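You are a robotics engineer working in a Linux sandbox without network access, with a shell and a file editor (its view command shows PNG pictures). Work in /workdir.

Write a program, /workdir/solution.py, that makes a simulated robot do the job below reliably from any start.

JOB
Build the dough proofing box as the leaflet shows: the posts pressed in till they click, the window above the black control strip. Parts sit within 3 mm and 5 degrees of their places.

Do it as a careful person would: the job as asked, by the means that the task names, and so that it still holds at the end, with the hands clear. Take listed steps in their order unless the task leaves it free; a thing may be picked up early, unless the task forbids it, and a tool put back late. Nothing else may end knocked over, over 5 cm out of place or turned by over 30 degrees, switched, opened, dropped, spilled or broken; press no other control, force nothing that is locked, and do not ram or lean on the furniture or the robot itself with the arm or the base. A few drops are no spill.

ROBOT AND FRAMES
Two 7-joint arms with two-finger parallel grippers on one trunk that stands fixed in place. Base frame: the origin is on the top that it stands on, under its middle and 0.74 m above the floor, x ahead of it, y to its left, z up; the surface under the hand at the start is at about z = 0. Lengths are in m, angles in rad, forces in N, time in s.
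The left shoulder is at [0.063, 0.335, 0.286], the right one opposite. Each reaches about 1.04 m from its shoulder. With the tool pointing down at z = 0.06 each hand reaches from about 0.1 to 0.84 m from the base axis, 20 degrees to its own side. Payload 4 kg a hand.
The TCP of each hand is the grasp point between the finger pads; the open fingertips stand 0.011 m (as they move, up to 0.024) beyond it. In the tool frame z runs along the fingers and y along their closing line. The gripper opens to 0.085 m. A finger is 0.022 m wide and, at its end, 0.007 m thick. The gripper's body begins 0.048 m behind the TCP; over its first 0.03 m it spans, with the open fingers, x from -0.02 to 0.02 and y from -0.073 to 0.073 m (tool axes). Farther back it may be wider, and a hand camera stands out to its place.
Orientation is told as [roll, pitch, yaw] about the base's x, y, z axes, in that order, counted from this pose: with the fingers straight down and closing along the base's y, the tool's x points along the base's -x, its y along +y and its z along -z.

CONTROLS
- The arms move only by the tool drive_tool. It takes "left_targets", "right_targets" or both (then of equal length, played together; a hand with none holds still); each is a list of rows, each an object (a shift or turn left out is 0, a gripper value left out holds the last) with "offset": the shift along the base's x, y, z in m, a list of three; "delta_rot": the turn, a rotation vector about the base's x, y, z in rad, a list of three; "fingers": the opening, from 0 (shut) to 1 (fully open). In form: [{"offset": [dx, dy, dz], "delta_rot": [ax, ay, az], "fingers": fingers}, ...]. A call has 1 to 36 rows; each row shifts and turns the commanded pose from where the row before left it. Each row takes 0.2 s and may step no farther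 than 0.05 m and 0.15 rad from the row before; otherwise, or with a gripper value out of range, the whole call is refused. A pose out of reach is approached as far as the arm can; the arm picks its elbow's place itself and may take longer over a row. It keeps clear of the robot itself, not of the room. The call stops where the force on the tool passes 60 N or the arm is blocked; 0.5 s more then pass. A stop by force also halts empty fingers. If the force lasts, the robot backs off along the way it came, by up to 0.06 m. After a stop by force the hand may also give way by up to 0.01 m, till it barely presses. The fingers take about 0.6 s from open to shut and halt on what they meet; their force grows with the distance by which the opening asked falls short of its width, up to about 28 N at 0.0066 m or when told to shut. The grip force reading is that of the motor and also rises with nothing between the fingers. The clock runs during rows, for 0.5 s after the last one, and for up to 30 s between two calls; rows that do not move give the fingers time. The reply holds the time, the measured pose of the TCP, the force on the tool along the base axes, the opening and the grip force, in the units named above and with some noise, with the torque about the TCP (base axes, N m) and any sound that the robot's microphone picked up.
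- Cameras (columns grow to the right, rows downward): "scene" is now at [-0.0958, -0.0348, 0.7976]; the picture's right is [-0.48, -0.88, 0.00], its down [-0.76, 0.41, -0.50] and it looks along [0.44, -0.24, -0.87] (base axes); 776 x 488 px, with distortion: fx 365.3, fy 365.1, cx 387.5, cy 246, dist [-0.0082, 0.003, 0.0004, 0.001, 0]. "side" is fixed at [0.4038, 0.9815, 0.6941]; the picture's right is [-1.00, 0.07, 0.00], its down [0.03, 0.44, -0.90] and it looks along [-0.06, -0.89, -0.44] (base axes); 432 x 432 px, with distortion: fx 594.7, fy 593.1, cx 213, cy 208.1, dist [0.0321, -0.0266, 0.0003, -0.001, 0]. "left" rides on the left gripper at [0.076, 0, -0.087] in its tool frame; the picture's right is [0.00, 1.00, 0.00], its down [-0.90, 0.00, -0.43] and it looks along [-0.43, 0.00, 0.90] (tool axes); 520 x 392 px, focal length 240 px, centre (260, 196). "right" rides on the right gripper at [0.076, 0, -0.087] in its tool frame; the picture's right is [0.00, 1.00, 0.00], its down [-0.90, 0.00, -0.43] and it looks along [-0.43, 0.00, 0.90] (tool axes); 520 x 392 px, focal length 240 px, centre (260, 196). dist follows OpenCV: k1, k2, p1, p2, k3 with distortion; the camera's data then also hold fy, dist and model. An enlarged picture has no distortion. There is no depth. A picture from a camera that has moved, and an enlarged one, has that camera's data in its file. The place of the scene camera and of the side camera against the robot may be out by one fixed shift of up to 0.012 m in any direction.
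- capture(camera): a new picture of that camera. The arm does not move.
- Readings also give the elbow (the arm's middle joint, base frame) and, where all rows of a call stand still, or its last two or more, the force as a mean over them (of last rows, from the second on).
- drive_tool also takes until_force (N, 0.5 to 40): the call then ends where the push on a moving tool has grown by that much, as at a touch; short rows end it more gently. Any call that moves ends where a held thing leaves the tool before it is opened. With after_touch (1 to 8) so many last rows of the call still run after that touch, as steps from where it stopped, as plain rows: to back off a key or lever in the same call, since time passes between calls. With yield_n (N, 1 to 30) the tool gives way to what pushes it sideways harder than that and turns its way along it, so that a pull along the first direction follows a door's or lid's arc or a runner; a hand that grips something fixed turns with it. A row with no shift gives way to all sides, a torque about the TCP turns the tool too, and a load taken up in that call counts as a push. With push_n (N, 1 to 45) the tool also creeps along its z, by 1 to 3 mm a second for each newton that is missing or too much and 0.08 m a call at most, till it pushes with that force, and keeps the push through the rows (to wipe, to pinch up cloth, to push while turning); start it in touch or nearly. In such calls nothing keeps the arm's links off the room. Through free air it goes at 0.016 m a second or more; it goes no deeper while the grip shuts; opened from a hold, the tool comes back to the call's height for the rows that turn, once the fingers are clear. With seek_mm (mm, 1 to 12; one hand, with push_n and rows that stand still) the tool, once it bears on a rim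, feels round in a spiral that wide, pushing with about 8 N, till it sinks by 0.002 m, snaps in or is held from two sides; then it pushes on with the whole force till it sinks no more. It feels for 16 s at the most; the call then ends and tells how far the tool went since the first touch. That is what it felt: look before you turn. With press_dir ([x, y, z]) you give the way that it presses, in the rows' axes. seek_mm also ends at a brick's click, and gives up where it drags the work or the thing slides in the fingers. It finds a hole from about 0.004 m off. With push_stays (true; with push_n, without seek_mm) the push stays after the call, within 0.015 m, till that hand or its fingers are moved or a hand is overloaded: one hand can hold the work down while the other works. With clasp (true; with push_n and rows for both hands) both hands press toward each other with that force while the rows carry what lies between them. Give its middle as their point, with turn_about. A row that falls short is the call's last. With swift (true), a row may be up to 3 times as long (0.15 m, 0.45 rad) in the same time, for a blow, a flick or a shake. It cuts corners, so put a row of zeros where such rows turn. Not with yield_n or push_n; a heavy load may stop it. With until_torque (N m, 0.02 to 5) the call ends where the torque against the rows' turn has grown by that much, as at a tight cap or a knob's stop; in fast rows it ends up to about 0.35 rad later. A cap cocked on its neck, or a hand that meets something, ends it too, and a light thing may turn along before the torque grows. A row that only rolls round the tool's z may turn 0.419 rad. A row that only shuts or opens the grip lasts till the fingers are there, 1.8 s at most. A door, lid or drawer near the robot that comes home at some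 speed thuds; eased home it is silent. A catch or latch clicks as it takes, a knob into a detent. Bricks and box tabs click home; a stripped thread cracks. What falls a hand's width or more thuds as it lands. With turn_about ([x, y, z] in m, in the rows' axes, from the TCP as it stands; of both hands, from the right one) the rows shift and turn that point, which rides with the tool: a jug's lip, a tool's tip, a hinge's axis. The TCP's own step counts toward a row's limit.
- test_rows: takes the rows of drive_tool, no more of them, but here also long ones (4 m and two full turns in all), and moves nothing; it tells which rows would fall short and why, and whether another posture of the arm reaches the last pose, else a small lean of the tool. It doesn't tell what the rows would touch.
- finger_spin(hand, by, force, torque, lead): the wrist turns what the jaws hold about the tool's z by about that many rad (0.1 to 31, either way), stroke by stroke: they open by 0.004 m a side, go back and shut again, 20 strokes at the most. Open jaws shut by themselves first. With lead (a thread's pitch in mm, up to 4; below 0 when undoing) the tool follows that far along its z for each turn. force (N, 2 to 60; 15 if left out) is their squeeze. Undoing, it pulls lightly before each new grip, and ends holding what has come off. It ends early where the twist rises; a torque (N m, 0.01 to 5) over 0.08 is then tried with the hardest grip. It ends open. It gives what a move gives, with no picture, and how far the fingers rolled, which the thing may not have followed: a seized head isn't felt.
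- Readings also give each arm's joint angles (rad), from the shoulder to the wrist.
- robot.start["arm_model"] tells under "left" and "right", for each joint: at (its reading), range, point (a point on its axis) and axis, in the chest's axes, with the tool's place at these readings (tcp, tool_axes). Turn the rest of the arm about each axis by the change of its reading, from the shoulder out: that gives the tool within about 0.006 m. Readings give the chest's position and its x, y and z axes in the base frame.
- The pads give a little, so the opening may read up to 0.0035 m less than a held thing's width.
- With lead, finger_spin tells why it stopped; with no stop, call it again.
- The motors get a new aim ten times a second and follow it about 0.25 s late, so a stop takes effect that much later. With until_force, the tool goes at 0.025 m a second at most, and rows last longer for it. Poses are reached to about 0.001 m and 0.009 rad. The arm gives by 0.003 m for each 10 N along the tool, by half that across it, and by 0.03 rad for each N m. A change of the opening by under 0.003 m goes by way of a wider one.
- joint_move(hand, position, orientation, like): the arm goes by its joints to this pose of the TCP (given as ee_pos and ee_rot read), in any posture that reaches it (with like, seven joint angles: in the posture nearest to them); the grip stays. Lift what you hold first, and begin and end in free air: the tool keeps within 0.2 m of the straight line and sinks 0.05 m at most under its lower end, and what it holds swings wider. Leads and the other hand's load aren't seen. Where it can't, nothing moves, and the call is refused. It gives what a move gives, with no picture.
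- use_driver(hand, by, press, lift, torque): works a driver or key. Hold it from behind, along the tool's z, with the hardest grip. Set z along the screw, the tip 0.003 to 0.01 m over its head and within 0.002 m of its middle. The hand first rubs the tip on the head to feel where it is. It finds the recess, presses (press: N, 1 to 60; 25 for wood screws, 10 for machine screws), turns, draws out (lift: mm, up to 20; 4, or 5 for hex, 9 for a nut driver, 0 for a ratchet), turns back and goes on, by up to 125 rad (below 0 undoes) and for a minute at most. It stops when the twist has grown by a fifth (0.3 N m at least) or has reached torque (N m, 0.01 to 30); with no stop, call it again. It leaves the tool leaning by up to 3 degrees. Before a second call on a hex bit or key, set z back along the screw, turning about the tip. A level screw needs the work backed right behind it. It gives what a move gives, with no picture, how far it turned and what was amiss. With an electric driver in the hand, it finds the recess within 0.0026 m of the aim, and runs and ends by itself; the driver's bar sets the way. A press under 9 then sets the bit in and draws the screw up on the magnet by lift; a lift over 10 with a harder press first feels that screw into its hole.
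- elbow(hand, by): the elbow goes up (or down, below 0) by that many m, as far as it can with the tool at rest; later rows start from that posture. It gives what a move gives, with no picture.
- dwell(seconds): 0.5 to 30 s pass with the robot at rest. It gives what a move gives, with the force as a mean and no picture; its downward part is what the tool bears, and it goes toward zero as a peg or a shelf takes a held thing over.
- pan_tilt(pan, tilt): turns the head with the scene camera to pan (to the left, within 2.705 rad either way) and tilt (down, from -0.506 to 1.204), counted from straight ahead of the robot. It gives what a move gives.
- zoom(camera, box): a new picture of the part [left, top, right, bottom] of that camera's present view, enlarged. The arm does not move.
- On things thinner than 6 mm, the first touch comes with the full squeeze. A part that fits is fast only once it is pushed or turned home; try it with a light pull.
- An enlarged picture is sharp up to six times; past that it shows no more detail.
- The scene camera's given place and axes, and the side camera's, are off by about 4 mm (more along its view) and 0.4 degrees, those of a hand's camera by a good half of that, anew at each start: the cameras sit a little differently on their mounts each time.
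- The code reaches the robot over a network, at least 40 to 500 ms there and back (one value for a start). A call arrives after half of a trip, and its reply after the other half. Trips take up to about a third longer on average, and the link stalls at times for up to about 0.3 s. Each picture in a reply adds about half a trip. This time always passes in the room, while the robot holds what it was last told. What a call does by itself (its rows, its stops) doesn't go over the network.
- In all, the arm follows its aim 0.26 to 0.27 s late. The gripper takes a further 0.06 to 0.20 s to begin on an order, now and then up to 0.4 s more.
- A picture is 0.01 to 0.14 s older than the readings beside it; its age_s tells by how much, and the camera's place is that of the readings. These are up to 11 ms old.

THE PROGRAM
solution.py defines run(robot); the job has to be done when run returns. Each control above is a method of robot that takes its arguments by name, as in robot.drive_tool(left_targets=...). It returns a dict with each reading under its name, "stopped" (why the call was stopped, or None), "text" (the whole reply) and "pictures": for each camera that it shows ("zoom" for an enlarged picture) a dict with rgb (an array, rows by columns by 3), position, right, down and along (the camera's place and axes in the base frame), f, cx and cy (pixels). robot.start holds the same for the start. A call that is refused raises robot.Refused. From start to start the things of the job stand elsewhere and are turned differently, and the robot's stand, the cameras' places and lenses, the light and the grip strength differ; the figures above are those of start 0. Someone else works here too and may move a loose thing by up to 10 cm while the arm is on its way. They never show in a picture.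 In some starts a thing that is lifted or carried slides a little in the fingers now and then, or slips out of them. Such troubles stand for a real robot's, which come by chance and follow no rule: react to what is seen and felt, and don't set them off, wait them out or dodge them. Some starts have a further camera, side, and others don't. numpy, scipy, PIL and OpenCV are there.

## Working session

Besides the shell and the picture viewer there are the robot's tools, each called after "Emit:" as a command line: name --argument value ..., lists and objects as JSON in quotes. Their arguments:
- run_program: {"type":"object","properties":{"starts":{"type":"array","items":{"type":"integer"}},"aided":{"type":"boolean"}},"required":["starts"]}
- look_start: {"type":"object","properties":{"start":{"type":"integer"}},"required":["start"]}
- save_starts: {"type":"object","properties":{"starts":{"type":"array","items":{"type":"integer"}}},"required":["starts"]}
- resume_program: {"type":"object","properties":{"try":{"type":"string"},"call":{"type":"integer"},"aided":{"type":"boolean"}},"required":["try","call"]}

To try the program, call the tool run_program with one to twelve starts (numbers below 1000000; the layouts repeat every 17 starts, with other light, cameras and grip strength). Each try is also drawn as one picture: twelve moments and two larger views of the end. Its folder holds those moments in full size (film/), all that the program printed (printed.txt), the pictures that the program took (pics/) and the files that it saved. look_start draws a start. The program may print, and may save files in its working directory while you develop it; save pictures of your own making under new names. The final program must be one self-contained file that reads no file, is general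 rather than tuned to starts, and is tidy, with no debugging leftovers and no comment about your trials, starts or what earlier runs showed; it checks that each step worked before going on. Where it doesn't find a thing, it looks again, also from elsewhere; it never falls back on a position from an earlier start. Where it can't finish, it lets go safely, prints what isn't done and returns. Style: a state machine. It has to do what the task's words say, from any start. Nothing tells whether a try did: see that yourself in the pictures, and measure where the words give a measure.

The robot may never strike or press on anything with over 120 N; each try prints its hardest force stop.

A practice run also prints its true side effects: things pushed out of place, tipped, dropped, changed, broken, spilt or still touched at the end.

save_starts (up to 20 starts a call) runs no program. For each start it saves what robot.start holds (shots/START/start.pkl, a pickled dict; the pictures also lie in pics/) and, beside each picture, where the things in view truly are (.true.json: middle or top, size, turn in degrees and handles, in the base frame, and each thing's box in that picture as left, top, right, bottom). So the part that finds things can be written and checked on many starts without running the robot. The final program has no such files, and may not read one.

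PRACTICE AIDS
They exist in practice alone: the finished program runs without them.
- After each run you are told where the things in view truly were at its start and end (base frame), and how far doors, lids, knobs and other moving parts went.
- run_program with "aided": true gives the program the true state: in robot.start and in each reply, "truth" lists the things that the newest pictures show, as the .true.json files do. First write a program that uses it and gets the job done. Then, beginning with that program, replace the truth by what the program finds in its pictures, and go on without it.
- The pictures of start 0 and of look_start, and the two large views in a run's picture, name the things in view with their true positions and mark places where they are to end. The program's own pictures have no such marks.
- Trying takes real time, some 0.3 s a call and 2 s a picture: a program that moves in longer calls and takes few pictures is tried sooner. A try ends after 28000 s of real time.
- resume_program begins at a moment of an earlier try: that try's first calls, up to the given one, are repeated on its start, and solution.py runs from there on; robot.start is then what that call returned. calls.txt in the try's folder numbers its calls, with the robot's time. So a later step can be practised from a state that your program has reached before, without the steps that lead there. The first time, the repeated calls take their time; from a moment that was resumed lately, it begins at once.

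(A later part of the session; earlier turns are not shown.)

```bash
cd /workdir; sed -n 421,560p src/7_builder.py; cat src/6_planner.py
```

```text
    def back_up(self):
        """Sets one hand's fingers on the table behind a flat panel, and with the other's pushes it against them."""
        arm, stop, hinge = self.arm, self.arm.other, self.plan.hinge
        self.travel(stop, raised(self.plan.backstop, 0.02), 0)
        stop.touch((0, 0, -0.026), LIGHT_TOUCH)
        stop.move(raised(stop.pose, -0.001))
        beside = hinge.lifter(0, 0, 0.008)
        self.travel(arm, raised(beside, 0.03), 0, alone=False)
        self.aim = (arm, beside)
        arm.settle(raised(beside, 0.007))
        if arm.touch((0, 0, -0.011), 2) and arm.pose[2, 3] < beside[2, 3] + 0.003:
            arm.settle(raised(arm.pose, 0.0008))
            if arm.touch(-0.04 * hinge.pose[:3, 1], 4):
                shift = frame(*(arm.pose - hinge.lifter(0, 0))[:3, 3])
                self.plan = self.plan._replace(hinge=hinge._replace(pose=shift @ hinge.pose))
                return self.tip_up
        return self.let_lie

    def tip_up(self):
        """Lifts the panel's edge in an arc, pressing it toward the fingers that stop it."""
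        arm, hinge = self.arm, self.plan.hinge
        for last, step in zip(TIPPING, TIPPING[1:]):
            miss = (arm.pose - hinge.lifter(*last))[:3, 3]
            if np.linalg.norm(miss) > 0.012:
                return self.let_lie
            arc = [station(frame(*miss) @ hinge.lifter(*angles)) for angles in between(last, step, 4)]
            toward = -(hinge.pose @ frame(roll=(last[0] + step[0]) / 2))[:3, 1]
            arm.drive([arc], pace=0.2, push_n=4, press_dir=toward.tolist(), push_stays=True)
        return self.catch

    def catch(self):
        """Opens the fingers, so that the tipped panel sinks between them, and grips it."""
        arm, target = self.arm, self.plan.hinge.catcher()
        arm.set_fingers(0.036)
        self.link.call("dwell", seconds=1)
        arm.move(target, pace=0.2)
        arm.set_fingers(0)
        if not self.holds(arm):
            return self.let_lie
        self.take_over(arm, self.plan.grip, target)
        self.draw_back(arm.other, 0.02)
        return self.lift

    def let_lie(self):
        """Takes both hands off a panel that didn't come up."""
        self.planner.failed.append(self.aim)
        for arm in (self.arm, self.arm.other):
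            self.draw_back(arm, 0.02)
        return self.locate

    def hand_over(self):
        """Passes the part to the other hand."""
        part, giver, plan = self.part, self.arm, self.plan
        self.spend_try()
        self.travel(giver, plan.giver_pose)
        self.measure_hold()
        grip = plan.flip @ plan.grip
        self.travel(plan.arm, self.world.pose(part) @ grip @ frame(z=BACK_OFF), part.kind.gape, alone=False)
        self.check_hold()
        if self.close_on(plan.arm, grip):
            self.take_over(plan.arm, plan.grip, self.world.pose(part) @ grip)
            giver.set_fingers(part.kind.gape)
            giver.move(giver.pose @ frame(z=BACK_OFF), pace=0.5)
        self.check_hold()
        self.measure_hold()
        return self.carry

    def set_down(self):
        """Takes a part that is held badly to a clear place on the table."""
        self.setbacks = 0
        self.travel(self.arm, raised(self.planner.clearing(self.arm, self.part), 0.05))
        return self.square_up if self.part.kind in PANELS else self.let_go

    def square_up(self):
        """Presses a panel's lower edge on the table, which turns it straight between the fingers."""
        part, arm = self.part, self.arm
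        if arm.touch((0, 0, -0.06), 14):
            part.offset = inverse(arm.pose) @ raised(self.world.pose(part), -self.world.pose(part)[2, 3])
        return self.lift

    def let_go(self):
        """Lowers the held part till it rests on something, and leaves it there."""
        part, arm = self.part, self.arm
        arm.touch((0, 0, -self.world.pose(part)[2, 3] - 0.01), FIRM_TOUCH)
        arm.set_fingers(part.kind.gape)
        self.world.set_loose(part, self.world.pose(part))
        self.draw_back(arm, 0.08)
        return self.locate

    # ------------------------------------------------------------ states: other troubles, and the end

    def search(self):
        """Looks for a part, or its stand, that isn't where it was."""
        return self.locate if self.find([self.part.holder], self.world.pose(self.part)[:3, 3]) else self.choose

    def recover(self):
        """Looks at the base afresh after a step that failed, and takes the step up again."""
        world = self.world
        self.spend_try()
        self.planner.failed.append(self.aim)
        point = world.where["base"][:3, 3]
        arm = self.planner.viewer(point, 0.42)
        self.travel(arm, self.planner.vantage(arm, point, 0.42)[1])
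        if not world.track("base", self.eyes.look(arm.side, world.boxes("base", 0.05))):
            self.find(["base"], point)
        if self.part.holder in self.arms:
            self.setbacks += 1
            return self.set_down if self.setbacks > MOST_SETBACKS else self.carry
        if self.part.astray or self.part.holder == "base":
            return self.locate
        return self.choose if self.eyes.calibrated else self.calibrate

    def give_up(self):
        """Sets down what a hand still holds."""
        if self.part.holder in self.arms:
            with contextlib.suppress(Trouble):
                self.set_down()
            self.let_go()
        return self.finish

    def finish(self):
        """Takes both hands away."""
        if "table" in self.world.where:
            for arm in self.arms.values():
                self.park(arm)


def run(robot):
    builder = Builder(robot)
    builder.run(builder.survey)


# ---------------------------------------------------------------- planning

# A plan's grip is the hand's pose in the part's frame, once that has been turned by its flip.
Fetch = namedtuple("Fetch", "cost arm flip grip")
Meeting = namedtuple("Meeting", "cost arm flip grip giver_pose")
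Raising = namedtuple("Raising", "cost arm grip hinge backstop")
Drag = namedtuple("Drag", "cost arm start shift")
NO_PLAN = Fetch(np.inf, None, None, None)
HAND_OVER = 12      # what it costs to pass a part to the other hand
HANDS_APART = 0.012
BACK_OFF = 0.055    # how far behind a slanting grip the hand comes down
# As a flat panel is tipped up: its slope, and how far the fingers that lift it lean back.
TIPPING = np.array([(0, 0), (0.08, 0), (0.25, 0), (0.45, 0), (0.65, 0.1), (0.85, 0.2), (1, 0.3), (1.15, 0.45), (1.33, 0.72)])


def cheapest(plans):
    return min([NO_PLAN, *plans], key=lambda plan: plan.cost)


def least(costs):
    """The lowest cost and its index along each axis."""
    return costs.min(), *np.unravel_index(np.argmin(costs), costs.shape)


def end_on(kind):
    """What turns a grip on a panel's top into one on its end."""
    return kind.centre @ frame(pitch=np.pi / 2) @ frame(z=kind.size[0] / 2 - PANEL_HEIGHT)


def grips_on(kind, freedom):
    """Poses of the hand in a part's frame, and how awkward each is. Freedom 0 gives the plain ones, 2 all."""
    yaws = np.arange(kind.headings) * 2 * np.pi / kind.headings
    if freedom == 2 and kind is POST:
        height, yaw, lean, back = grid((0.125, 0.11, 0.09, 0.065, 0.04, 0.015), yaws, spread(2.4, 19),
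                                       (0, 0.008, 0.016, 0.02, 0.024, 0.028)).T
        grips = frame(0, 0, height, yaw, lean) @ frame(z=back)
        awkward = 25 * (kind.grip_height - height) + 150 * back
    else:
        offsets = (0, kind.offsets, kind.offsets + (-0.03, 0.03, -0.045, 0.045) * (kind in PANELS))[freedom]
        offset, yaw, lean = grid(offsets, yaws, (0, spread(0.45, 7), spread(0.9, 7))[freedom]).T
        grips = frame(offset, 0, kind.grip_height + 0.008 * np.abs(lean), yaw, lean)
        awkward = 40 * np.abs(offset) + 0.5 * np.abs(np.sin(yaw)) * (kind is POST)
    awkward = awkward + 4 * np.abs(lean) + 3 * np.maximum(np.sin(lean), 0)
    if freedom == 2 and kind in PANELS:
        grips, awkward = np.concatenate([grips, end_on(kind) @ grips]), np.tile(awkward, 2)
    clear = room_left(solid(kind, np.eye(4)), PALM_BALLS, grips) > 0.003
    return grips[clear], awkward[clear]


def grip_balls(kind):
    """Balls that enclose a hand as it comes up to a part and shuts on it."""
    return np.concatenate([hand_balls(kind.gape), hand_balls(kind.width), PALM_BALLS + [0, 0, BACK_OFF, 0]])


def hands_apart(kind, grips, others):
    """Whether a second hand has room, at each of the other grips, beside one at each of the first."""
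    balls = hand_balls(kind.width), hand_balls(kind.gape)
    return np.array([ball_gap(*balls, inverse(grip) @ others) > HANDS_APART for grip in grips])


def fingertip(point, lean, heading):
    """The pose of a shut hand, its wrist leaning toward y, whose fingertips have their edge toward -y at the point."""
    return rigid(point, (-lean, 0, 0)) @ frame(0, 0.006, finger_length(0), heading)


class Hinge(namedtuple("Hinge", "pose width heading")):
    """The edge that a flat panel is tipped up about: its frame has y toward the edge that is lifted."""

    def lifter(self, slope, lean, beyond=0.0):
        """The pose of the hand whose shut fingers press on the lifted edge."""
        return self.pose @ fingertip(apply(frame(roll=slope), (0, self.width + beyond, 0.0005)), lean, self.heading)

    def catcher(self):
        """The pose of the hand that grips the lifted edge."""
        return self.pose @ frame(roll=1.2) @ frame(y=self.width - 0.0085, roll=-np.pi / 2) @ frame(yaw=self.heading)

    def backstops(self):
        """Poses of the hand whose shut fingers keep the panel from sliding."""
        return np.array([self.pose @ frame(0, -0.014, 0, turn) @ fingertip((0, 0, 0), -lean, heading)
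                         for turn, lean, heading in grid(spread(0.6, 3), (0.5, 0.65, 0.8), (0, np.pi))])


class Planner:
    """Weighs the ways to do a step by what they ask of the arms. A way that is shut costs infinity."""

    def __init__(self, world, eyes):
        self.world, self.eyes, self.arms = world, eyes, list(world.arms.values())
        self.at_rest = {}       # each arm's boxes when it is parked
        self.parked = set()
        self.failed = []        # arms and the poses at which they have failed with this part

    def bounds(self, arm):
        """What an arm has to keep clear of while the other one is parked."""
        return self.world.room() + arm.links()[:1] + self.at_rest[arm.other.side]

    def handicap(self, arm):
        return 0.7 * (arm.side in self.parked) + 5 * (arm.side not in self.eyes.calibrated)

    def effort(self, arm, part, poses, balls, rise, bounds=None):
        """What it costs an arm to come down to each pose, with these balls clear of all but the part."""
        hands, solids = poses.reshape(-1, 4, 4), self.world.solids(part)
        cost = np.full(len(hands), np.inf)
        live = np.flatnonzero((tilt(hands) < 1.75) & (room_left([TABLE_TOP], balls, hands) > -0.001))
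        free = room_left(solids + [TABLE_TOP], balls, hands[live])
        live, free = live[free > -0.001], free[free > -0.001]
        if len(live):
            cost[live] = 3 * np.maximum(1 - free / 0.003, 0) + arm.rate(station(hands[live]), bounds or self.bounds(arm), rise, solids)
        for other, pose in self.failed:
            apart = np.linalg.norm((hands - pose)[:, :3] * [1.5, 1.5, 1.5, 25], axis=(1, 2))
            cost += (other is arm) * (0.5 + 3 * np.exp(-apart ** 2))
        return cost.reshape(poses.shape[:-2])

    def parking(self, arm):
        """The pose of a hand out to its own side, high over the table."""
        swing, radius = grid(np.linspace(-0.2, 1.3, 7), (0.27, 0.34)).T
        azimuth = arm.outward * swing
        poses = frame(*arm.shoulder, 0.36, azimuth) @ frame(radius)
        walls = [padded(box, 0.03) for box in self.world.room()[:2]]
        return poses[np.argmin(arm.rate(station(poses), walls) - swing)]

    def vantage(self, arm, point, height, heading=None):
        """The cost and the pose of the hand that best shows a point from this height."""
        yaw, pitch = grid(np.arange(-np.pi, np.pi, np.pi / 8), (0, -0.25, -0.5)).T
        turns = frame(yaw=yaw, pitch=pitch)[:, :3, :3]
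        sight = turns @ [-0.2, 0, -1]
        eyes = point + sight * (height / sight[:, 2:])
        stations = np.column_stack([eyes - turns @ CAMERA, yaw, pitch, 0 * yaw])
        turn = np.abs(wrap(yaw - (station(arm.pose)[3] if heading is None else heading)))
        cost = arm.rate(stations, self.bounds(arm)) + turn * (0.3 if heading is None else 2) - pitch
        return cost.min(), frame(*stations[np.argmin(cost)])

    def tour(self, arm, point, height):
        """The poses, as far as the arm reaches them, from which it sees a point from five sides."""
        azimuth = np.arctan2(*(point[:2] - arm.shoulder)[::-1])
        sides = np.array([(-1.2, -1, 0), (-0.6, 0, -1), (0, 0, 0), (0.6, 0, 1), (1.2, 1, 0)]) * [1, height / 4, height / 4]
        stops = [self.vantage(arm, apply(frame(*point, azimuth), (ahead, aside, 0)), height, azimuth + turn)
                 for turn, ahead, aside in sides[::-1 if wrap(station(arm.pose)[3] - azimuth) > 0 else 1]]
        return [pose for cost, pose in stops if np.isfinite(cost)]

    def viewer(self, point, height):
        """The arm that is best placed to look at a point."""
        return min(self.arms, key=lambda arm: min(self.vantage(arm, point, height)[0], 99) + self.handicap(arm)
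                   + 5 * len(self.world.on(arm.side)) + 8 * np.linalg.norm(arm.shoulder - point[:2]))

    def seatings(self, arm, part, grips):
        """What it costs an arm to set the part on each free seat with each grip."""
        kind, seats = part.kind, self.world.where["base"] @ self.world.free_seats(part)
        return self.effort(arm, part, seats[:, None] @ grips, grip_balls(kind), min(kind.rise, 0.16) - 0.02)

    def onward(self, arm, part, grips):
        """What it costs to bring a part, held by each of the grips, to a seat: by this hand or by way of the other."""
        cost = self.seatings(arm, part, grips).min(0)
        if part.kind.slender and part.astray:
            plain, awkward = grips_on(part.kind, 1)
            taking = self.seatings(arm.other, part, plain).min(0) + awkward
            takers = part.kind.flips[:, None] @ plain[np.argsort(taking)[:4]]
            at_once = hands_apart(part.kind, grips, takers).any((1, 2))
            cost = np.minimum(cost, HAND_OVER + np.minimum(np.where(at_once, taking.min(), np.inf), 2 * HAND_OVER))
        return cost

    def fetch(self, part, pose):
        """The best way to grip a part in this pose."""
        kind, best = part.kind, NO_PLAN
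        for freedom in range(3):
            grips, awkward = grips_on(kind, freedom)
            for arm in self.arms:
                picks = self.effort(arm, part, pose @ kind.flips[:, None] @ grips, grip_balls(kind), kind.rise)
                live = np.isfinite(picks).any(0)
                if live.any():
                    cost, flip, grip = least(picks[:, live] + awkward[live] + self.onward(arm, part, grips[live]))
                    best = cheapest([best, Fetch(cost + self.handicap(arm), arm, kind.flips[flip], grips[live][grip])])
            if best.cost < (3.5, 12, 0)[freedom]:
                break
        return best

    def raising(self, part, pose):
        """The best way to tip up a panel that lies flat: one hand stops an edge, the other lifts the opposite one."""
        kind, shut, plans = part.kind, hand_balls(0), []
        top = frame(z=kind.grip_height)
        for (turn, width, grip), arm in itertools.product(
                [(np.pi / 2, PANEL_HEIGHT, top), (0, kind.size[0], end_on(kind) @ top)], self.arms):
            onward = self.onward(arm, part, grip[None])[0]
            for side, heading in grid((0, np.pi), (0, np.pi)):
                yaw = np.arctan2(pose[1, 0], pose[0, 0]) + turn + side - np.pi / 2
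                hinge = Hinge(frame(*(pose @ kind.centre)[:2, 3], 0, yaw) @ frame(y=-width / 2), width, heading)
                lifts = raised(np.array([hinge.lifter(0, 0, 0.01), *[hinge.lifter(*step) for step in TIPPING[4::2]],
                                         hinge.catcher()]), 0.004)
                backstops = raised(hinge.backstops(), 0.004)
                stops = self.effort(arm.other, part, backstops, shut, 0.1, self.world.room() + arm.other.links()[:1])
                for index in np.argsort(stops)[:3]:
                    if np.isfinite(stops[index]) and self.world.on_table(np.array([backstops[index], lifts[0]])[:, :3, 3]).all():
                        bounds = self.world.room() + arm.links()[:1] + arm.other.body_at(backstops[index])
                        efforts = self.effort(arm, part, lifts, shut, 0.06, bounds)
                        cost = 5 + onward + stops[index] + efforts.mean() + efforts.max()
                        plans.append(Raising(cost, arm, grip, hinge, raised(backstops[index], -0.004)))
        return cheapest(plans)

    def take(self, part, pose):
        """The best way to get a part in this pose into a hand."""
        flat = part.kind in PANELS and gap(pose, part.kind.laid_flat(pose))[0] < 1e-4
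        return self.raising(part, pose) if flat else self.fetch(part, pose)

    def way_up(self, arm, part):
        """The shift that lifts a gripped part, and takes it off a wall or a column that it lies close beside."""
        sideways = 0.04 * frame(yaw=np.arange(8) * np.pi / 4)[:, :3, 0]
        shifts = np.vstack([np.zeros(3), sideways]) + [0, 0, 0.035]
        room = room_left(self.bounds(arm), beads(solid(part.kind, self.world.pose(part)), 0.02), frame(*shifts.T))
        in_stand = part.kind.slender and not part.astray
        return shifts[0 if in_stand or room[0] > 0.015 else np.argmax(room)]

    def meeting(self, part):
        """The best way to pass a held part to the other hand."""
        kind, giver = part.kind, self.world.arms[part.holder]
        taker, plans = giver.other, []
        grips, awkward = grips_on(kind, 2)
        apart = hands_apart(kind, part.grip[None], kind.flips[:, None] @ grips)[0]
        live = np.argsort(np.where(apart.any(0), awkward, np.inf))[:150]
        costs = np.where(apart[:, live], awkward[live] + self.onward(taker, part, grips[live]), np.inf)
        x, y, z, turn, spin = grid((0.32, 0.42, 0.52), spread(0.12, 3), (0.36, 0.42), spread(0.5, 3), np.arange(12) * np.pi / 6).T
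        lines = frame(x, y, z, turn, roll=-giver.outward * np.pi / 2) @ frame(yaw=spin)
        for flip, index in zip(*np.unravel_index(np.argsort(costs, axis=None)[:8], costs.shape)):
            hands = np.array([part.grip, kind.flips[flip] @ grips[live[index]]])
            poses = lines @ inverse(rod(*apply(hands[::-1], [(0, 0, 0.12)])[:, 0], 0).pose)
            cost = costs[flip, index] + 10 * z + 40 * np.maximum(0.22 - apply(poses, shell(block(np.eye(4), kind.size), 1))[..., 2].min(1), 0)
            for arm, hand in zip((giver, taker), hands):
                bounds = self.world.room() + self.world.loose() + [arm.links()[0], arm.other.links()[0]]
                cost += self.effort(arm, part, poses @ hand, grip_balls(kind), 0.03, bounds)
            plans.append(Meeting(cost.min(), taker, kind.flips[flip], grips[live[index]], poses[np.argmin(cost)] @ part.grip))
        return cheapest(plans)

    def drag(self, part):
        """The best way to slide a part that can't be taken to where it can."""
        kind, world = part.kind, self.world
        pose = world.pose(part)
        flat, boxes = kind.laid_flat(pose), world.loose(part) + world.room() + [arm.links()[0] for arm in self.arms]
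        shifts = grid(spread(0.24, 13), spread(0.24, 13), 0)
        footprint = shell(block(pose, kind.size), 0.025) * [1, 1, 0] + [0, 0, 0.006]
        trail = footprint + np.linspace(0, 1, 9)[:, None, None, None] * shifts[:, None]
        room = np.min([distance(box, trail) for box in boxes], 0)
        overlap = (room < 0).sum(2)
        clear = (overlap <= overlap[0]).all(0) & world.on_table(trail[-1]).all(1) & (np.linalg.norm(shifts, axis=1) > 0.03)
        off_middle = np.linalg.norm(trail[-1].mean(1)[:, :2] - (0.4, 0), axis=1)
        merit = 5 * np.minimum(room[-1].min(1), 0.1) - off_middle - 0.5 * np.linalg.norm(shifts, axis=1) - 0.02 * overlap[-1]
        point = apply(pose @ kind.centre, {LID: (0.06, 0, -0.008), RACK: (0, SLATS[2], 0.015)}.get(kind, (0, 0, 0)))
        starts = frame(*point, *grid(np.arange(8) * np.pi / 4, spread(0.4, 3)).T) @ frame(z=finger_length(0) + 0.008)
        plans = []
        for shift in distinct(shifts[clear], merit[clear], shifts[clear], 0.05, 8):
            gain = min(self.take(part, frame(*shift) @ flat).cost, 50 + len(plans))
            for arm in self.arms:
                ends = frame(*np.outer((0, 0.5, 1), shift).T)[:, None] @ starts
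                cost, index = least(self.effort(arm, part, ends, hand_balls(0), 0.06).max(0) + 4 * tilt(starts))
                plans.append(Drag(8 + cost + gain + 10 * np.linalg.norm(shift), arm, starts[index], shift))
        return cheapest(plans)

    def clearing(self, arm, part):
        """The pose of the hand that sets its part down where the table is clear."""
        places = self.world.table_places(0.06, np.arange(4) * np.pi / 2)
        room = np.min([distance(box, places[:, :3]) for box in self.world.loose() + self.bounds(arm)], 0)
        poses = frame(*places.T) @ part.grip
        cost = self.effort(arm, part, poses, grip_balls(part.kind), 0.1) - 100 * np.minimum(room, 0.15)
        if np.isinf(cost.min()):
            raise Trouble(f"there is no place to set the {part.name} down")
        return poses[np.argmin(cost + 10 * np.linalg.norm(places[:, :2] - (0.4, 0), axis=1))]
```

```bash
cd /workdir; cat src/5_world.py; cat src/debug.py
```

```text
# ---------------------------------------------------------------- what is where

FOUND = 0.55
STANDS = {"post stand": POST_STAND_SIZE, "panel stand": PANEL_STAND_SIZE}


class Eyes:
    """The cameras, with the corrections found for their mounts."""

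    def __init__(self, link, arms):
        self.link, self.arms = link, arms
        self.whole = dict(link.readings["pictures"])
        self.mounts = {camera: np.zeros(6) for camera in ("scene", *arms)}
        self.taken_from = {side: arm.pose for side, arm in arms.items()}
        self.calibrated = set()

    def view(self, camera, shot, close=False):
        """The picture with the robot's own body hidden; if what matters is close to a hand, only its gripper."""
        boxes = MAST[:1]
        for side, arm in self.arms.items():
            own = side == camera
            boxes = boxes + arm.links()[:2 if own else None] + arm.gripper()[:-1 if own else None]
        return View(shot, self.mounts[camera]).hide(self.arms[camera].gripper()[:-1] if close else boxes)

    def look(self, camera, boxes=(), close=False):
        """A new picture, enlarged on the boxes if any are given."""
        if boxes:
            aim = View(self.whole[camera], self.mounts[camera])
            points = np.concatenate([shell(box, 1) for box in boxes])
            if camera in self.arms:
                points = apply(self.taken_from[camera] @ inverse(self.arms[camera].pose), points)
            size = np.array(aim.hidden.shape[::-1])
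            pixels = np.clip(aim.project(points), 0, size)
            half = size / 2 * max((np.ptp(pixels, axis=0) / size).max(), 1 / 6)
            if half[0] < 0.45 * size[0]:
                middle = np.clip((pixels.min(0) + pixels.max(0)) / 2, half, size - half)
                box = np.round([*(middle - half), *(middle + half)]).astype(int).tolist()
                return self.view(camera, self.link.call("zoom", camera=camera, box=box)["pictures"]["zoom"], close)
        shot = self.link.call("capture", camera=camera)["pictures"][camera]
        if camera == "scene":
            self.whole[camera] = shot
        return self.view(camera, shot, close)

    def glances(self):
        """The head's view as it stands, then turned to either side."""
        yield self.view("scene", self.whole["scene"])
        pan, tilt = self.link.readings["head pan, tilt"]
        for turn in (-0.3, 0.3, 0):
            self.link.call("pan_tilt", pan=pan + turn, tilt=tilt)
            yield self.look("scene")


class World:
    """Where the table, the base, the stands and the parts are, and how to find them in a view."""

    def __init__(self, arms):
        self.arms = arms
        self.parts = parts_in_order()
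        self.where = {}
        self.leaflets = []

    def pose(self, part):
        return (self.arms[part.holder].pose if part.holder in self.arms else self.where[part.holder]) @ part.offset

    def on(self, holder):
        return [part for part in self.parts if part.holder == holder]

    def boxes(self, thing, pad=0.0):
        """The boxes of a thing that has been found and of the parts on it."""
        size = {"base": BASE_SIZE, **STANDS}.get(thing)
        return ([block(self.where[thing], size, pad)] if size else []) + self.part_boxes(self.on(thing), pad)

    def part_boxes(self, parts, pad=0.0):
        return [block(self.pose(part), part.kind.size, pad) for part in parts
                if part.holder in self.where or part.holder in self.arms]

    def solids(self, skip=None):
        """The things on the table but for one part, closely boxed."""
        sizes = {"base": (*BASE_SIZE[:2], BASE_TOP), **STANDS}
        return [block(self.where[thing], size) for thing, size in sizes.items()] + [
            box for part in self.parts if part is not skip and part.holder in self.where
            for box in solid(part.kind, self.pose(part))]

    def room(self):
        """The walls, the leaflets and the robot's mast."""
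        table = self.where["table"]
        walls = [Box(table @ frame(0.5, 1), np.array([0.5, 3, 3])), Box(table @ frame(0, -0.5), np.array([3, 0.5, 3]))]
        return walls + MAST + [Box(leaflet_board(pose) @ frame(0, LEAFLET_LENGTH / 2, -0.08),
                                   np.array([LEAFLET_WIDTH / 2, LEAFLET_LENGTH / 2, 0.08])) for pose in self.leaflets]

    def loose(self, skip=None):
        """What lies on the table, but for one part. Beyond the stands, and till they are found, anything may."""
        things = [thing for thing in self.where if thing not in ("table", skip and skip.name)]
        known = all(stand in things for stand in STANDS)
        edge_y = max(self.where[stand][1, 3] for stand in STANDS) + 0.15 if known else -2
        unknown = Box(frame(0, edge_y + 2), np.array([2, 2, 0.18 if known else 0.28]))
        return [box for thing in things for box in self.boxes(thing)] + [unknown]

    def on_table(self, points):
        """Whether the points lie well within the table's front edge."""
        return apply(inverse(self.where["table"]), points)[..., 0] > 0.02 - TABLE_DEPTH

    def table_places(self, step, yaws):
        places = grid(np.arange(0.02 - TABLE_DEPTH, -0.02, step), np.arange(0.03, 1.6, step), 0, yaws)
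        places[:, :3] = apply(self.where["table"], places[:, :3])
        return places

    def find_room(self, view):
        """Finds the table's corner between the two walls, and the leaflets that stand on it."""
        corners = grid(np.arange(0.55, 0.9, 0.02), np.arange(-1.5, -0.35, 0.02), 0, spread(0.12, 7))
        self.where["table"], score = search(view, table_cues, corners, 0.02, 0.04)
        places = self.table_places(0.012, spread(0.4, 9) - np.pi / 2)
        places = places[places[:, 0] > self.where["table"][0, 3] - 0.4]
        self.leaflets = []
        for _ in range(2):
            pose, leaflet_score = search(view, leaflet_cues, places, 0.012, 0.1)
            if leaflet_score > 0.45:
                self.leaflets.append(pose)
                places = places[np.linalg.norm(places[:, :2] - pose[:2, 3], axis=1) > LEAFLET_WIDTH]
        return score > 0.2

    def looks(self, thing):
        """A thing's cues, the steps in place and in turn to search it by, and its edge model."""
        parts = self.on(thing)
        if thing == "base":
            posts = [part for part in parts if part.kind is POST]
            return (corner_cues if len(posts) == 4 else base_cues, 0.008, 0.1,
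                    joined(base_edges, *[moved(lambda eye: post_edges(eye, BASE_TOP - SOCKET_FLOOR), post.offset) for post in posts]))
        if thing == "post stand":
            return post_stand_cues([part.offset[0, 3] for part in parts]), 0.008, 0.1, top_edges(POST_STAND_SIZE, LIGHT)
        if thing == "panel stand":
            white = [(part.offset[1, 3], part.kind.size[0]) for part in parts if part.name != "window"]
            return panel_stand_cues(white), 0.008, 0.1, top_edges((*PANEL_STAND_SIZE[:2], SLOT_FLOOR), LIGHT)
        kind = parts[0].kind
        return *{PAN: (pan_cues, 0.007, 0.2), RACK: (rack_cues, 0.007, 0.1), LID: (lid_cues, 0.01, 0.12)}[kind], kind.edges

    def find(self, thing, view, reach=None):
        """Searches the view for a thing: within reach of where it was, or all over the table."""
        cues, step, turn, _ = self.looks(thing)
        last = self.where.get(thing)
        if reach:
            offsets = np.arange(-reach, reach + step, step)
            yaws = np.arange(-1, 1, turn / np.pi * 2) * np.pi / 2 if reach > 0.05 else spread(3 * turn, 7)
            places = station(last)[:4] + grid(offsets, offsets, 0, yaws)
        else:
            heading = -np.pi / 2 if last is None else station(last)[3]
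            places = self.table_places(step, heading + np.arange(-np.pi / 2, np.pi / 2, turn))
        others = [box for other in self.where if other not in (thing, "table") for box in self.boxes(other)]
        held = self.part_boxes([part for part in self.parts if part.holder in self.arms], 0.003)
        pose, score = search(view.without(held + ([] if reach or last is None and thing in STANDS else others)), cues, places, step, turn)
        if score > FOUND:
            self.where[thing] = pose
            if thing == "base":
                self.face_strip(view)
        return score > FOUND

    def face_strip(self, view):
        """Turns the base's frame round if the view shows the black strip on the other side."""
        places = station(self.where["base"])[:4] + grid(0, 0, 0, (0, np.pi))
        scores = match(view, strip_cues(0), {LIGHT: view.layer(LIGHT, 0)}, places, 0)
        if scores[1] > max(scores[0], 0.3) and not self.on("base"):
            self.where["base"] = frame(*places[1])
        return scores.max() > 0.3

    def screens(self, thing):
        """The boxes that may screen a thing's own edges."""
        ribs = [block(self.where[thing] @ frame(y=slot), RIB_SIZE) for slot in PANEL_SLOTS if thing == "panel stand"]
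        return ribs + [box for part in self.parts if part.name != thing
                for box in self.part_boxes([part], -0.002 if part.kind is POST and part.holder == thing == "base" else 0.002)]

    def measure(self, thing, view, doubt=0.01):
        """Fits a thing's edges in the view, starting from where it is thought to be, give or take the doubt."""
        last = self.where[thing]
        result = fit([view], self.looks(thing)[3], lambda v, _: last @ frame(*v),
                     (doubt, doubt, 0.001 if view.calibrated else 0.005, 6 * doubt),
                     (0.008, 0.005, 0.003, 0.002)[view.calibrated:], self.screens(thing))
        return result._replace(pose=result.pose @ frame(z=-result.values[2]))

    def track(self, thing, view):
        """Brings a thing's pose up to date from a close view, wherever in it the thing is now."""
        last = self.where[thing]
        fits = [self.measure(thing, view)]
        for reach in (0.025, 0.15):
            if self.find(thing, view, reach):
                fits.append(self.measure(thing, view))
                self.where[thing] = last
            sound = [result for result in fits
                     if result.support > 0.7 and result.weakest > 0.3 and result.count >= (80 if thing == "base" else 15)]
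            if any(result.support > 0.8 for result in sound):
                break
        if sound:
            self.where[thing] = max(sound, key=lambda result: result.support * result.count).pose
        return bool(sound)

    def track_held(self, part, view):
        """Brings up to date how a part sits in the fingers. Tells whether the view shows it there at all."""
        hand, last = self.arms[part.holder].pose, self.pose(part)
        spin = 0.05 if part.kind is LID else 0.005

        def fits(starts, prior, reaches):
            return [fit([view], part.kind.edges, lambda v, _: start @ frame(*v) @ part.offset, prior, reaches) for start in starts]

        prior = (0.003, 0.0003, 0.003, spin, 0.04, 0.005) if part.astray else (0.001, 0.0003, 0.002, spin, 0.005, 0.005)
        slid = max(fits(frame(z=-np.arange(-0.004, 0.03, 0.004)) @ hand, prior, (0.003, 0.0015, 0.0008)),
                   key=lambda result: result.support + 0.1 * result.weakest - 6 * gap(result.pose, last)[0])
        if slid.support > 0.68 and slid.weakest > 0.25:
            part.offset = inverse(hand) @ slid.pose
            return True
        if not part.kind.slender:
            askew = max(fits(hand @ np.concatenate([frame(spread(0.06, 13)), frame(pitch=spread(1, 21))]),
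                             (0.005, 0.001, 0.005, 2 * spin, 0.1, 0.02), (0.008, 0.004, 0.0015, 0.0008)),
                        key=lambda result: result.count * result.support * result.weakest)
            if askew.support > max(0.7, slid.support) + 0.05 and askew.weakest > 0.5 and askew.count > slid.count:
                part.offset, part.grip = inverse(hand) @ askew.pose, inverse(askew.pose) @ hand
                return True
        return slid.weakest > 0.2

    def fit_loose(self, part, views, pose, reaches):
        """Fits a part's edges in the views, free in all six ways, starting from this pose."""
        kind = part.kind
        return fit(views, loose_post_edges if kind is POST else kind.edges,
                   lambda v, _: pose @ kind.centre @ frame(*v) @ inverse(kind.centre),
                   (0.005, 0.005, 0.005, 0.1, 0.1, 0.1), reaches, self.solids(part))

    def plausible(self, part, poses):
        """Which of the poses a part may have come to rest in: over the table, and not where another one is."""
        kind = part.kind
        centres = (poses @ kind.centre)[:, :3, 3]
        good = apply(poses, shell(block(np.eye(4), kind.size), 1))[..., 2].min(1) > (-0.03 if kind is LID else -0.006)
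        good &= kind.slender | (tilt(poses) < 1.3)
        for other in self.parts:
            if other is not part and (other.kind is kind or {kind, other.kind} == {*PANELS}):
                good &= distance(block(self.pose(other), other.kind.size), centres) > 0.008
        return good

    def spot(self, part, views):
        """Searches the views for a part in any pose. Gives the likeliest poses, best first."""
        kind, last = part.kind, self.pose(part)
        sketches = [Sketch(view, self.solids(part), kind.shape) for view in views]
        poses = hunches(sketches, kind.shape)
        poses = poses[self.plausible(part, poses)]
        poses = distinct(poses, likeness(sketches, kind.shape, poses, 0.004), (poses @ kind.centre)[:, :3, 3], 0.008, 8)
        sunk = [raised(last, height - last[2, 3]) for height in (SLOT_FLOOR, part.seats[0][2, 3])]
        fits = [self.fit_loose(part, views, pose, (0.006, 0.003, 0.0015)) for pose in (*poses, *sunk)]
        poses, support = (np.array([getattr(result, name) for result in fits]) for name in ("pose", "support"))
        beds = [TABLE_TOP, *self.solids(part), *self.room(), *[arm.links()[0] for arm in self.arms.values()]]
        room = room_left(beds, beads(solid(kind, np.eye(4)), 0.012), poses)
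        resting = (room < 0.008) & (room > -0.002 - min(kind.entry - part.seats[0][2, 3], 0.018))
        merit = likeness(sketches, kind.shape, poses, 0.002) * support * resting * self.plausible(part, poses)
        good = merit > max(0.08, 0.6 * merit.max())
        return distinct(poses[good], merit[good], (poses[good] @ kind.centre)[:, :3, 3], 0.02, 3)

    def confirm(self, part, views, pose):
        """Fits a part in enlarged views, and notes its pose if they bear it out."""
        kind = part.kind
        if kind is POST:
            pose = self.fit_loose(part, views, pose, (0.004, 0.002)).pose
            pose = max((pose, pose @ kind.upended), key=lambda pose: groove_contrast(views, pose))
        result = self.fit_loose(part, views, pose, (0.004, 0.002, 0.001))
        good = result.support > 0.55 and result.count > 100
        if good:
            self.set_loose(part, result.pose)
        return good

    def set_loose(self, part, pose):
        """Notes that a part lies by itself in this pose."""
        flat = part.kind.laid_flat(pose)
        shift, turn = gap(pose @ part.kind.centre, flat @ part.kind.centre)
        level = shift < 0.0025 and turn < 0.05
        self.where[part.name] = flat if level else pose
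        part.holder, part.offset, part.astray = part.name, np.eye(4), part.kind.slender or not level

    def free_seats(self, part):
        """The poses in the base's frame in which the part may end."""
        taken = [other.offset for other in self.on("base") if other.kind is part.kind and other is not part]
        return np.array([seat @ frame(yaw=turn) for seat in part.seats for turn in part.kind.turns
                         if all(gap(seat, other)[0] > 0.02 for other in taken)])

    def seat_under(self, part):
        """The free seat on which a loose part sits, or None."""
        poses = inverse(self.where["base"]) @ self.pose(part) @ part.kind.flips
        poses[:, 2, 3] = np.maximum(poses[:, 2, 3], part.seats[0][2, 3])
        seats = [seat for seat in self.free_seats(part) for pose in poses if np.less(gap(seat, pose), (0.003, 0.07)).all()]
        return seats[0] if seats else None



# ================= development hooks (not part of the final program)
import pickle, time, copy, traceback, builtins
np.set_printoptions(precision=4, suppress=True, linewidth=200)
D = type("D", (), dict(n=0, fits=[], state="", b=None, truth=[], t0=time.time(), cpu=0))
NAMES = {"base": "proofer base", "pan": "water pan", "rack": "slatted rack", "lid": "proofer lid", "post stand": "post stand", "panel stand": "panel stand",
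         "post": "corner post", "back panel": "long back panel", "side panel": "short side panel", "window": "clear window panel"}
_log = []
def print(*a):
    with open("log.txt", "a") as f: builtins.print(*a, file=f)
    if str(a[0]).startswith(("Trouble", "Not done", "The proof")): builtins.print(*a)
_run = run
def run(robot):
    try:
        if "RESUME" in globals(): resume(robot)
        elif "main" in globals(): main(robot)
        else: _run(robot)
    except Exception:
        print(traceback.format_exc()); builtins.print(traceback.format_exc()[-300:])
import io, base64, zlib
class Pk(pickle.Pickler):
    def persistent_id(self, o):
        if o is D.b.link.robot: return "robot"
        if isinstance(o, (Kind, type)):
            for k, v in globals().items():
                if v is o and k not in ("Rotation",): return k
        if isinstance(o, np.ndarray) and o.ndim == 3 and o.size > 50000: return "zeros %d %d" % o.shape[:2]
def dump(b, state):
    f = io.BytesIO(); Pk(f).dump((b.__dict__, state, D.n, b.link.robot.start.get("arm_model") or D.model, D.truth)); open("s%03d_%s.pk" % (D.n, state), "wb").write(zlib.compress(f.getvalue()))
def undump(data, robot):
    u = pickle.Unpickler(io.BytesIO(zlib.decompress(data)))
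    u.persistent_load = lambda k: robot if k == "robot" else np.zeros((*map(int, k.split()[1:]), 3), np.uint8) if k.startswith("zeros") else globals()[k]
    d, state, D.n, D.model, D.truth = u.load()
    rb = type("R", (), dict(start={**d["link"].readings, "arm_model": D.model, "pictures": {}}))
    b = D.b = Builder(rb); b.__dict__.update(d); return b, state
def resume(robot):
    b, state = undump(base64.b64decode(RESUME), robot)
    if "main" in globals(): main(robot, b)
    else: b.run(getattr(b, state))
def fmt(p):
    s = station(p); return "(%.4f %.4f %.4f y%.1f p%.1f" % (*s[:3], np.degrees(s[3]), np.degrees(s[4])) + (" r%.0f)" % np.degrees(s[5]) if abs(s[5]) > 0.03 else ")")
def versus(name, pose, h):
    L = [t for t in D.truth if t["name"] == NAMES[name.rstrip(" 1234")]]
    if not L: return ""
    c = apply(pose, (0, 0, h / 2)); t = min(L, key=lambda t: np.linalg.norm(c - t["centre"]))
    e = (np.array(t["centre"]) - c) @ pose[:3, :3] * 1e3
    return " TRUE-EST(%.1f %.1f %.1f y%.1f tilt%d)" % (*e, wrap(t["yaw"] - np.degrees(station(pose)[3]), 90), t["tilt"])
def hook(cls, name):
    def deco(f):
        old = getattr(cls, name)
        def new(self, *a, **k): return f(old, self, *a, **k)
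        new.__name__ = name; setattr(cls, name, new)
    return deco
@hook(Link, "call")
def _(old, self, control, **a):
    r = old(self, control, **a); D.n += 1
    if "truth" in r and r.get("pictures"): D.truth = r["truth"]
    if control == "drive_tool":
        h = "left" if "left_targets" in a else "right"
        extra = [(k, v) for k, v in r.items() if k not in self.robot.start and "allow" not in k and "so far" not in k and not k.startswith("stopped")]
        if r["stopped"] or extra or "until_force" in a or "push_n" in a or "fingers" in a[h + "_targets"][0] and len(a[h + "_targets"]) == 1:
            print("      #%d" % D.n, h[0], fmt(D.b.arms[h].pose), "F", r[h + "_wrist_force"], "T", r[h + "_torque"], "op", r[h + "_opening"], str(r["stopped"] or "")[:70], extra or "")
    return r
@hook(Eyes, "view")
def _(old, self, camera, shot, close=False):
    v = old(self, camera, shot, close); b = D.b
    part = b.todo[0].name if b.todo else "end"
    d = dict(shot={**shot, "rgb": cv2.imencode(".png", np.asarray(shot["rgb"]))[1]}, camera=camera, close=close, mount=self.mounts[camera].copy(), truth=D.truth,
             readings={k: x for k, x in self.link.readings.items() if k not in ("pictures", "text", "truth")}, model=self.link.robot.start.get("arm_model") or D.model,
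             where=copy.deepcopy(b.world.where), leaflets=list(b.world.leaflets), parts=[(p.holder, p.offset.copy()) for p in b.world.parts], part=part, state=D.state,
             plan=None)
    pickle.dump(d, open("v%03d_%s_%s_%s.pkl" % (D.n, part.replace(" ", ""), D.state, camera), "wb"))
    return v
_fit, _search = fit, search
def fit(*a, **k):
    D.fit = _fit(*a, **k); D.fits.append(D.fit); return D.fit
def search(*a, **k):
    D.search = _search(*a, **k); return D.search
def height(w, thing):
    return {"base": BASE_SIZE, **STANDS}[thing][2] if thing in ("base", *STANDS) else w.on(thing)[0].kind.size[2]
@hook(World, "find")
def _(old, self, thing, view, reach=None):
    r = old(self, thing, view, reach)
    print("    #%d find" % D.n, thing, reach, "%.2f" % D.search[1], (fmt(self.where[thing]) + versus(thing, self.where[thing], height(self, thing))) if r else "NO"); return r
@hook(World, "measure")
def _(old, self, thing, view, **k):
    r = old(self, thing, view, **k)
    print("    #%d measure" % D.n, thing, "%.2f/%d w%.2f" % (D.fit.support, D.fit.count, D.fit.weakest), np.round(D.fit.values * 1e3, 1), versus(thing, D.fit.pose, height(self, thing))); return r
@hook(World, "find_room")
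def _(old, self, view):
    r = old(self, view); print("    room", r, fmt(self.where["table"]), [fmt(p) for p in self.leaflets]); return r
@hook(Builder, "measure_hold")
def _(old, self, *a):
    D.fits = []; r = old(self, *a); p = self.part
    if not D.fits: self.eyes.look(self.arm.side, self.world.part_boxes([p], 0.015))
    nominal = self.arm.pose @ inverse(p.grip); h = self.world.pose(p)
    print("    #%d hold" % D.n, "%.2f" % max([f.support for f in D.fits] + [0]), "" if len(D.fits) < 12 else "WIDE", "" if r else "UNSEEN", "nominal", versus(p.name, nominal, p.kind.size[2]), "fit", versus(p.name, h, p.kind.size[2]), "p%.1f" % np.degrees(station(inverse(nominal) @ h)[4]))
    if D.state == "align" and EXTRA: self.eyes.look("scene", self.world.part_boxes([p], 0.03))
    return r
@hook(Builder, "calibrate_on")
def _(old, self, arm, thing):
    r = old(self, arm, thing); print("    mount", arm.side, thing, r, "%.2f/%d" % (D.fit.support, D.fit.count), np.round(self.eyes.mounts[arm.side] * 1e3, 2), versus(thing, self.world.where[thing], height(self.world, thing))); return r
@hook(World, "spot")
def _(old, self, part, views):
    r = old(self, part, views); print("    #%d spot" % D.n, *[fmt(p @ part.kind.centre) + versus(part.name, p, part.kind.size[2]) for p in r]); return r
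@hook(World, "confirm")
def _(old, self, part, views, pose):
    r = old(self, part, views, pose); p = D.fit.pose
    print("    #%d confirm" % D.n, r, "%.2f/%d" % (D.fit.support, D.fit.count), fmt(p @ part.kind.centre), "tilt %.0f" % np.degrees(tilt(p)), versus(part.name, p, part.kind.size[2]),
          ["%.2f" % groove_contrast(views, q) for q in (p, p @ POST.upended)] if part.kind is POST else ""); return r
EXTRA = False
_names = list(Builder.__dict__)
for _name in [n for n in _names[_names.index("survey"):] if not n.startswith("_") and n != "next_part"]:
    @hook(Builder, _name)
    def _(old, self, name=_name):
        D.state, D.b = name, self
        print("#%d t=%.0f real=%.0f %s %s" % (D.n, self.link.readings["clock"], time.time() - D.t0, name.upper(), self.todo[0].name if self.todo else ""))
        if name in ("choose", "lost", "recover", "experiment", "locate", "carry", "hand_over"): dump(self, name)
        for f in globals().get("BEFORE", []): f(self, name)
        r = old(self)
        if name in ("choose", "carry") and self.todo and self.plan.arm and (name == "choose" or r.__name__ == "hand_over"):
            print("    plan", type(self.plan).__name__, self.plan.arm.side, "cost %.2f" % self.plan.cost, *[k + fmt(v) for k, v in self.plan._asdict().items() if np.shape(v) == (4, 4) and k != "flip"] if type(self.plan) is not Raising else ("backstop", fmt(self.plan.backstop), "hinge", fmt(self.plan.hinge.pose), self.plan.hinge[1:]), getattr(self.plan, "shift", ""))
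        if name == "carry" and r.__name__ == "align": print("    seat", fmt(self.place), "hand", fmt(self.arm.pose))
        if name in ("seat", "press") and self.part.holder in self.arms: print("    over seat %.1f" % (1e3 * self.height_over_seat()), self.link.clicked)
        if name == "retry": print("    nudge", self.nudge * 1e3, "aim error", inverse(self.world.where["base"] @ self.place)[:2] @ self.world.pose(self.part)[:, 3] * 1e3)
        if name == "tamp": print("    tamp", self.home, "%.1f" % (1e3 * room_left(self.world.part_boxes([self.part]), hand_balls(0), self.arm.pose)))
        if name == "check":
            p = self.part; print("    placed", p.name, versus(p.name, self.world.pose(p), p.kind.size[2]), "fit %.2f/%d" % (D.fit.support, D.fit.count), np.round(D.fit.values * 1e3, 1))
        return r
```

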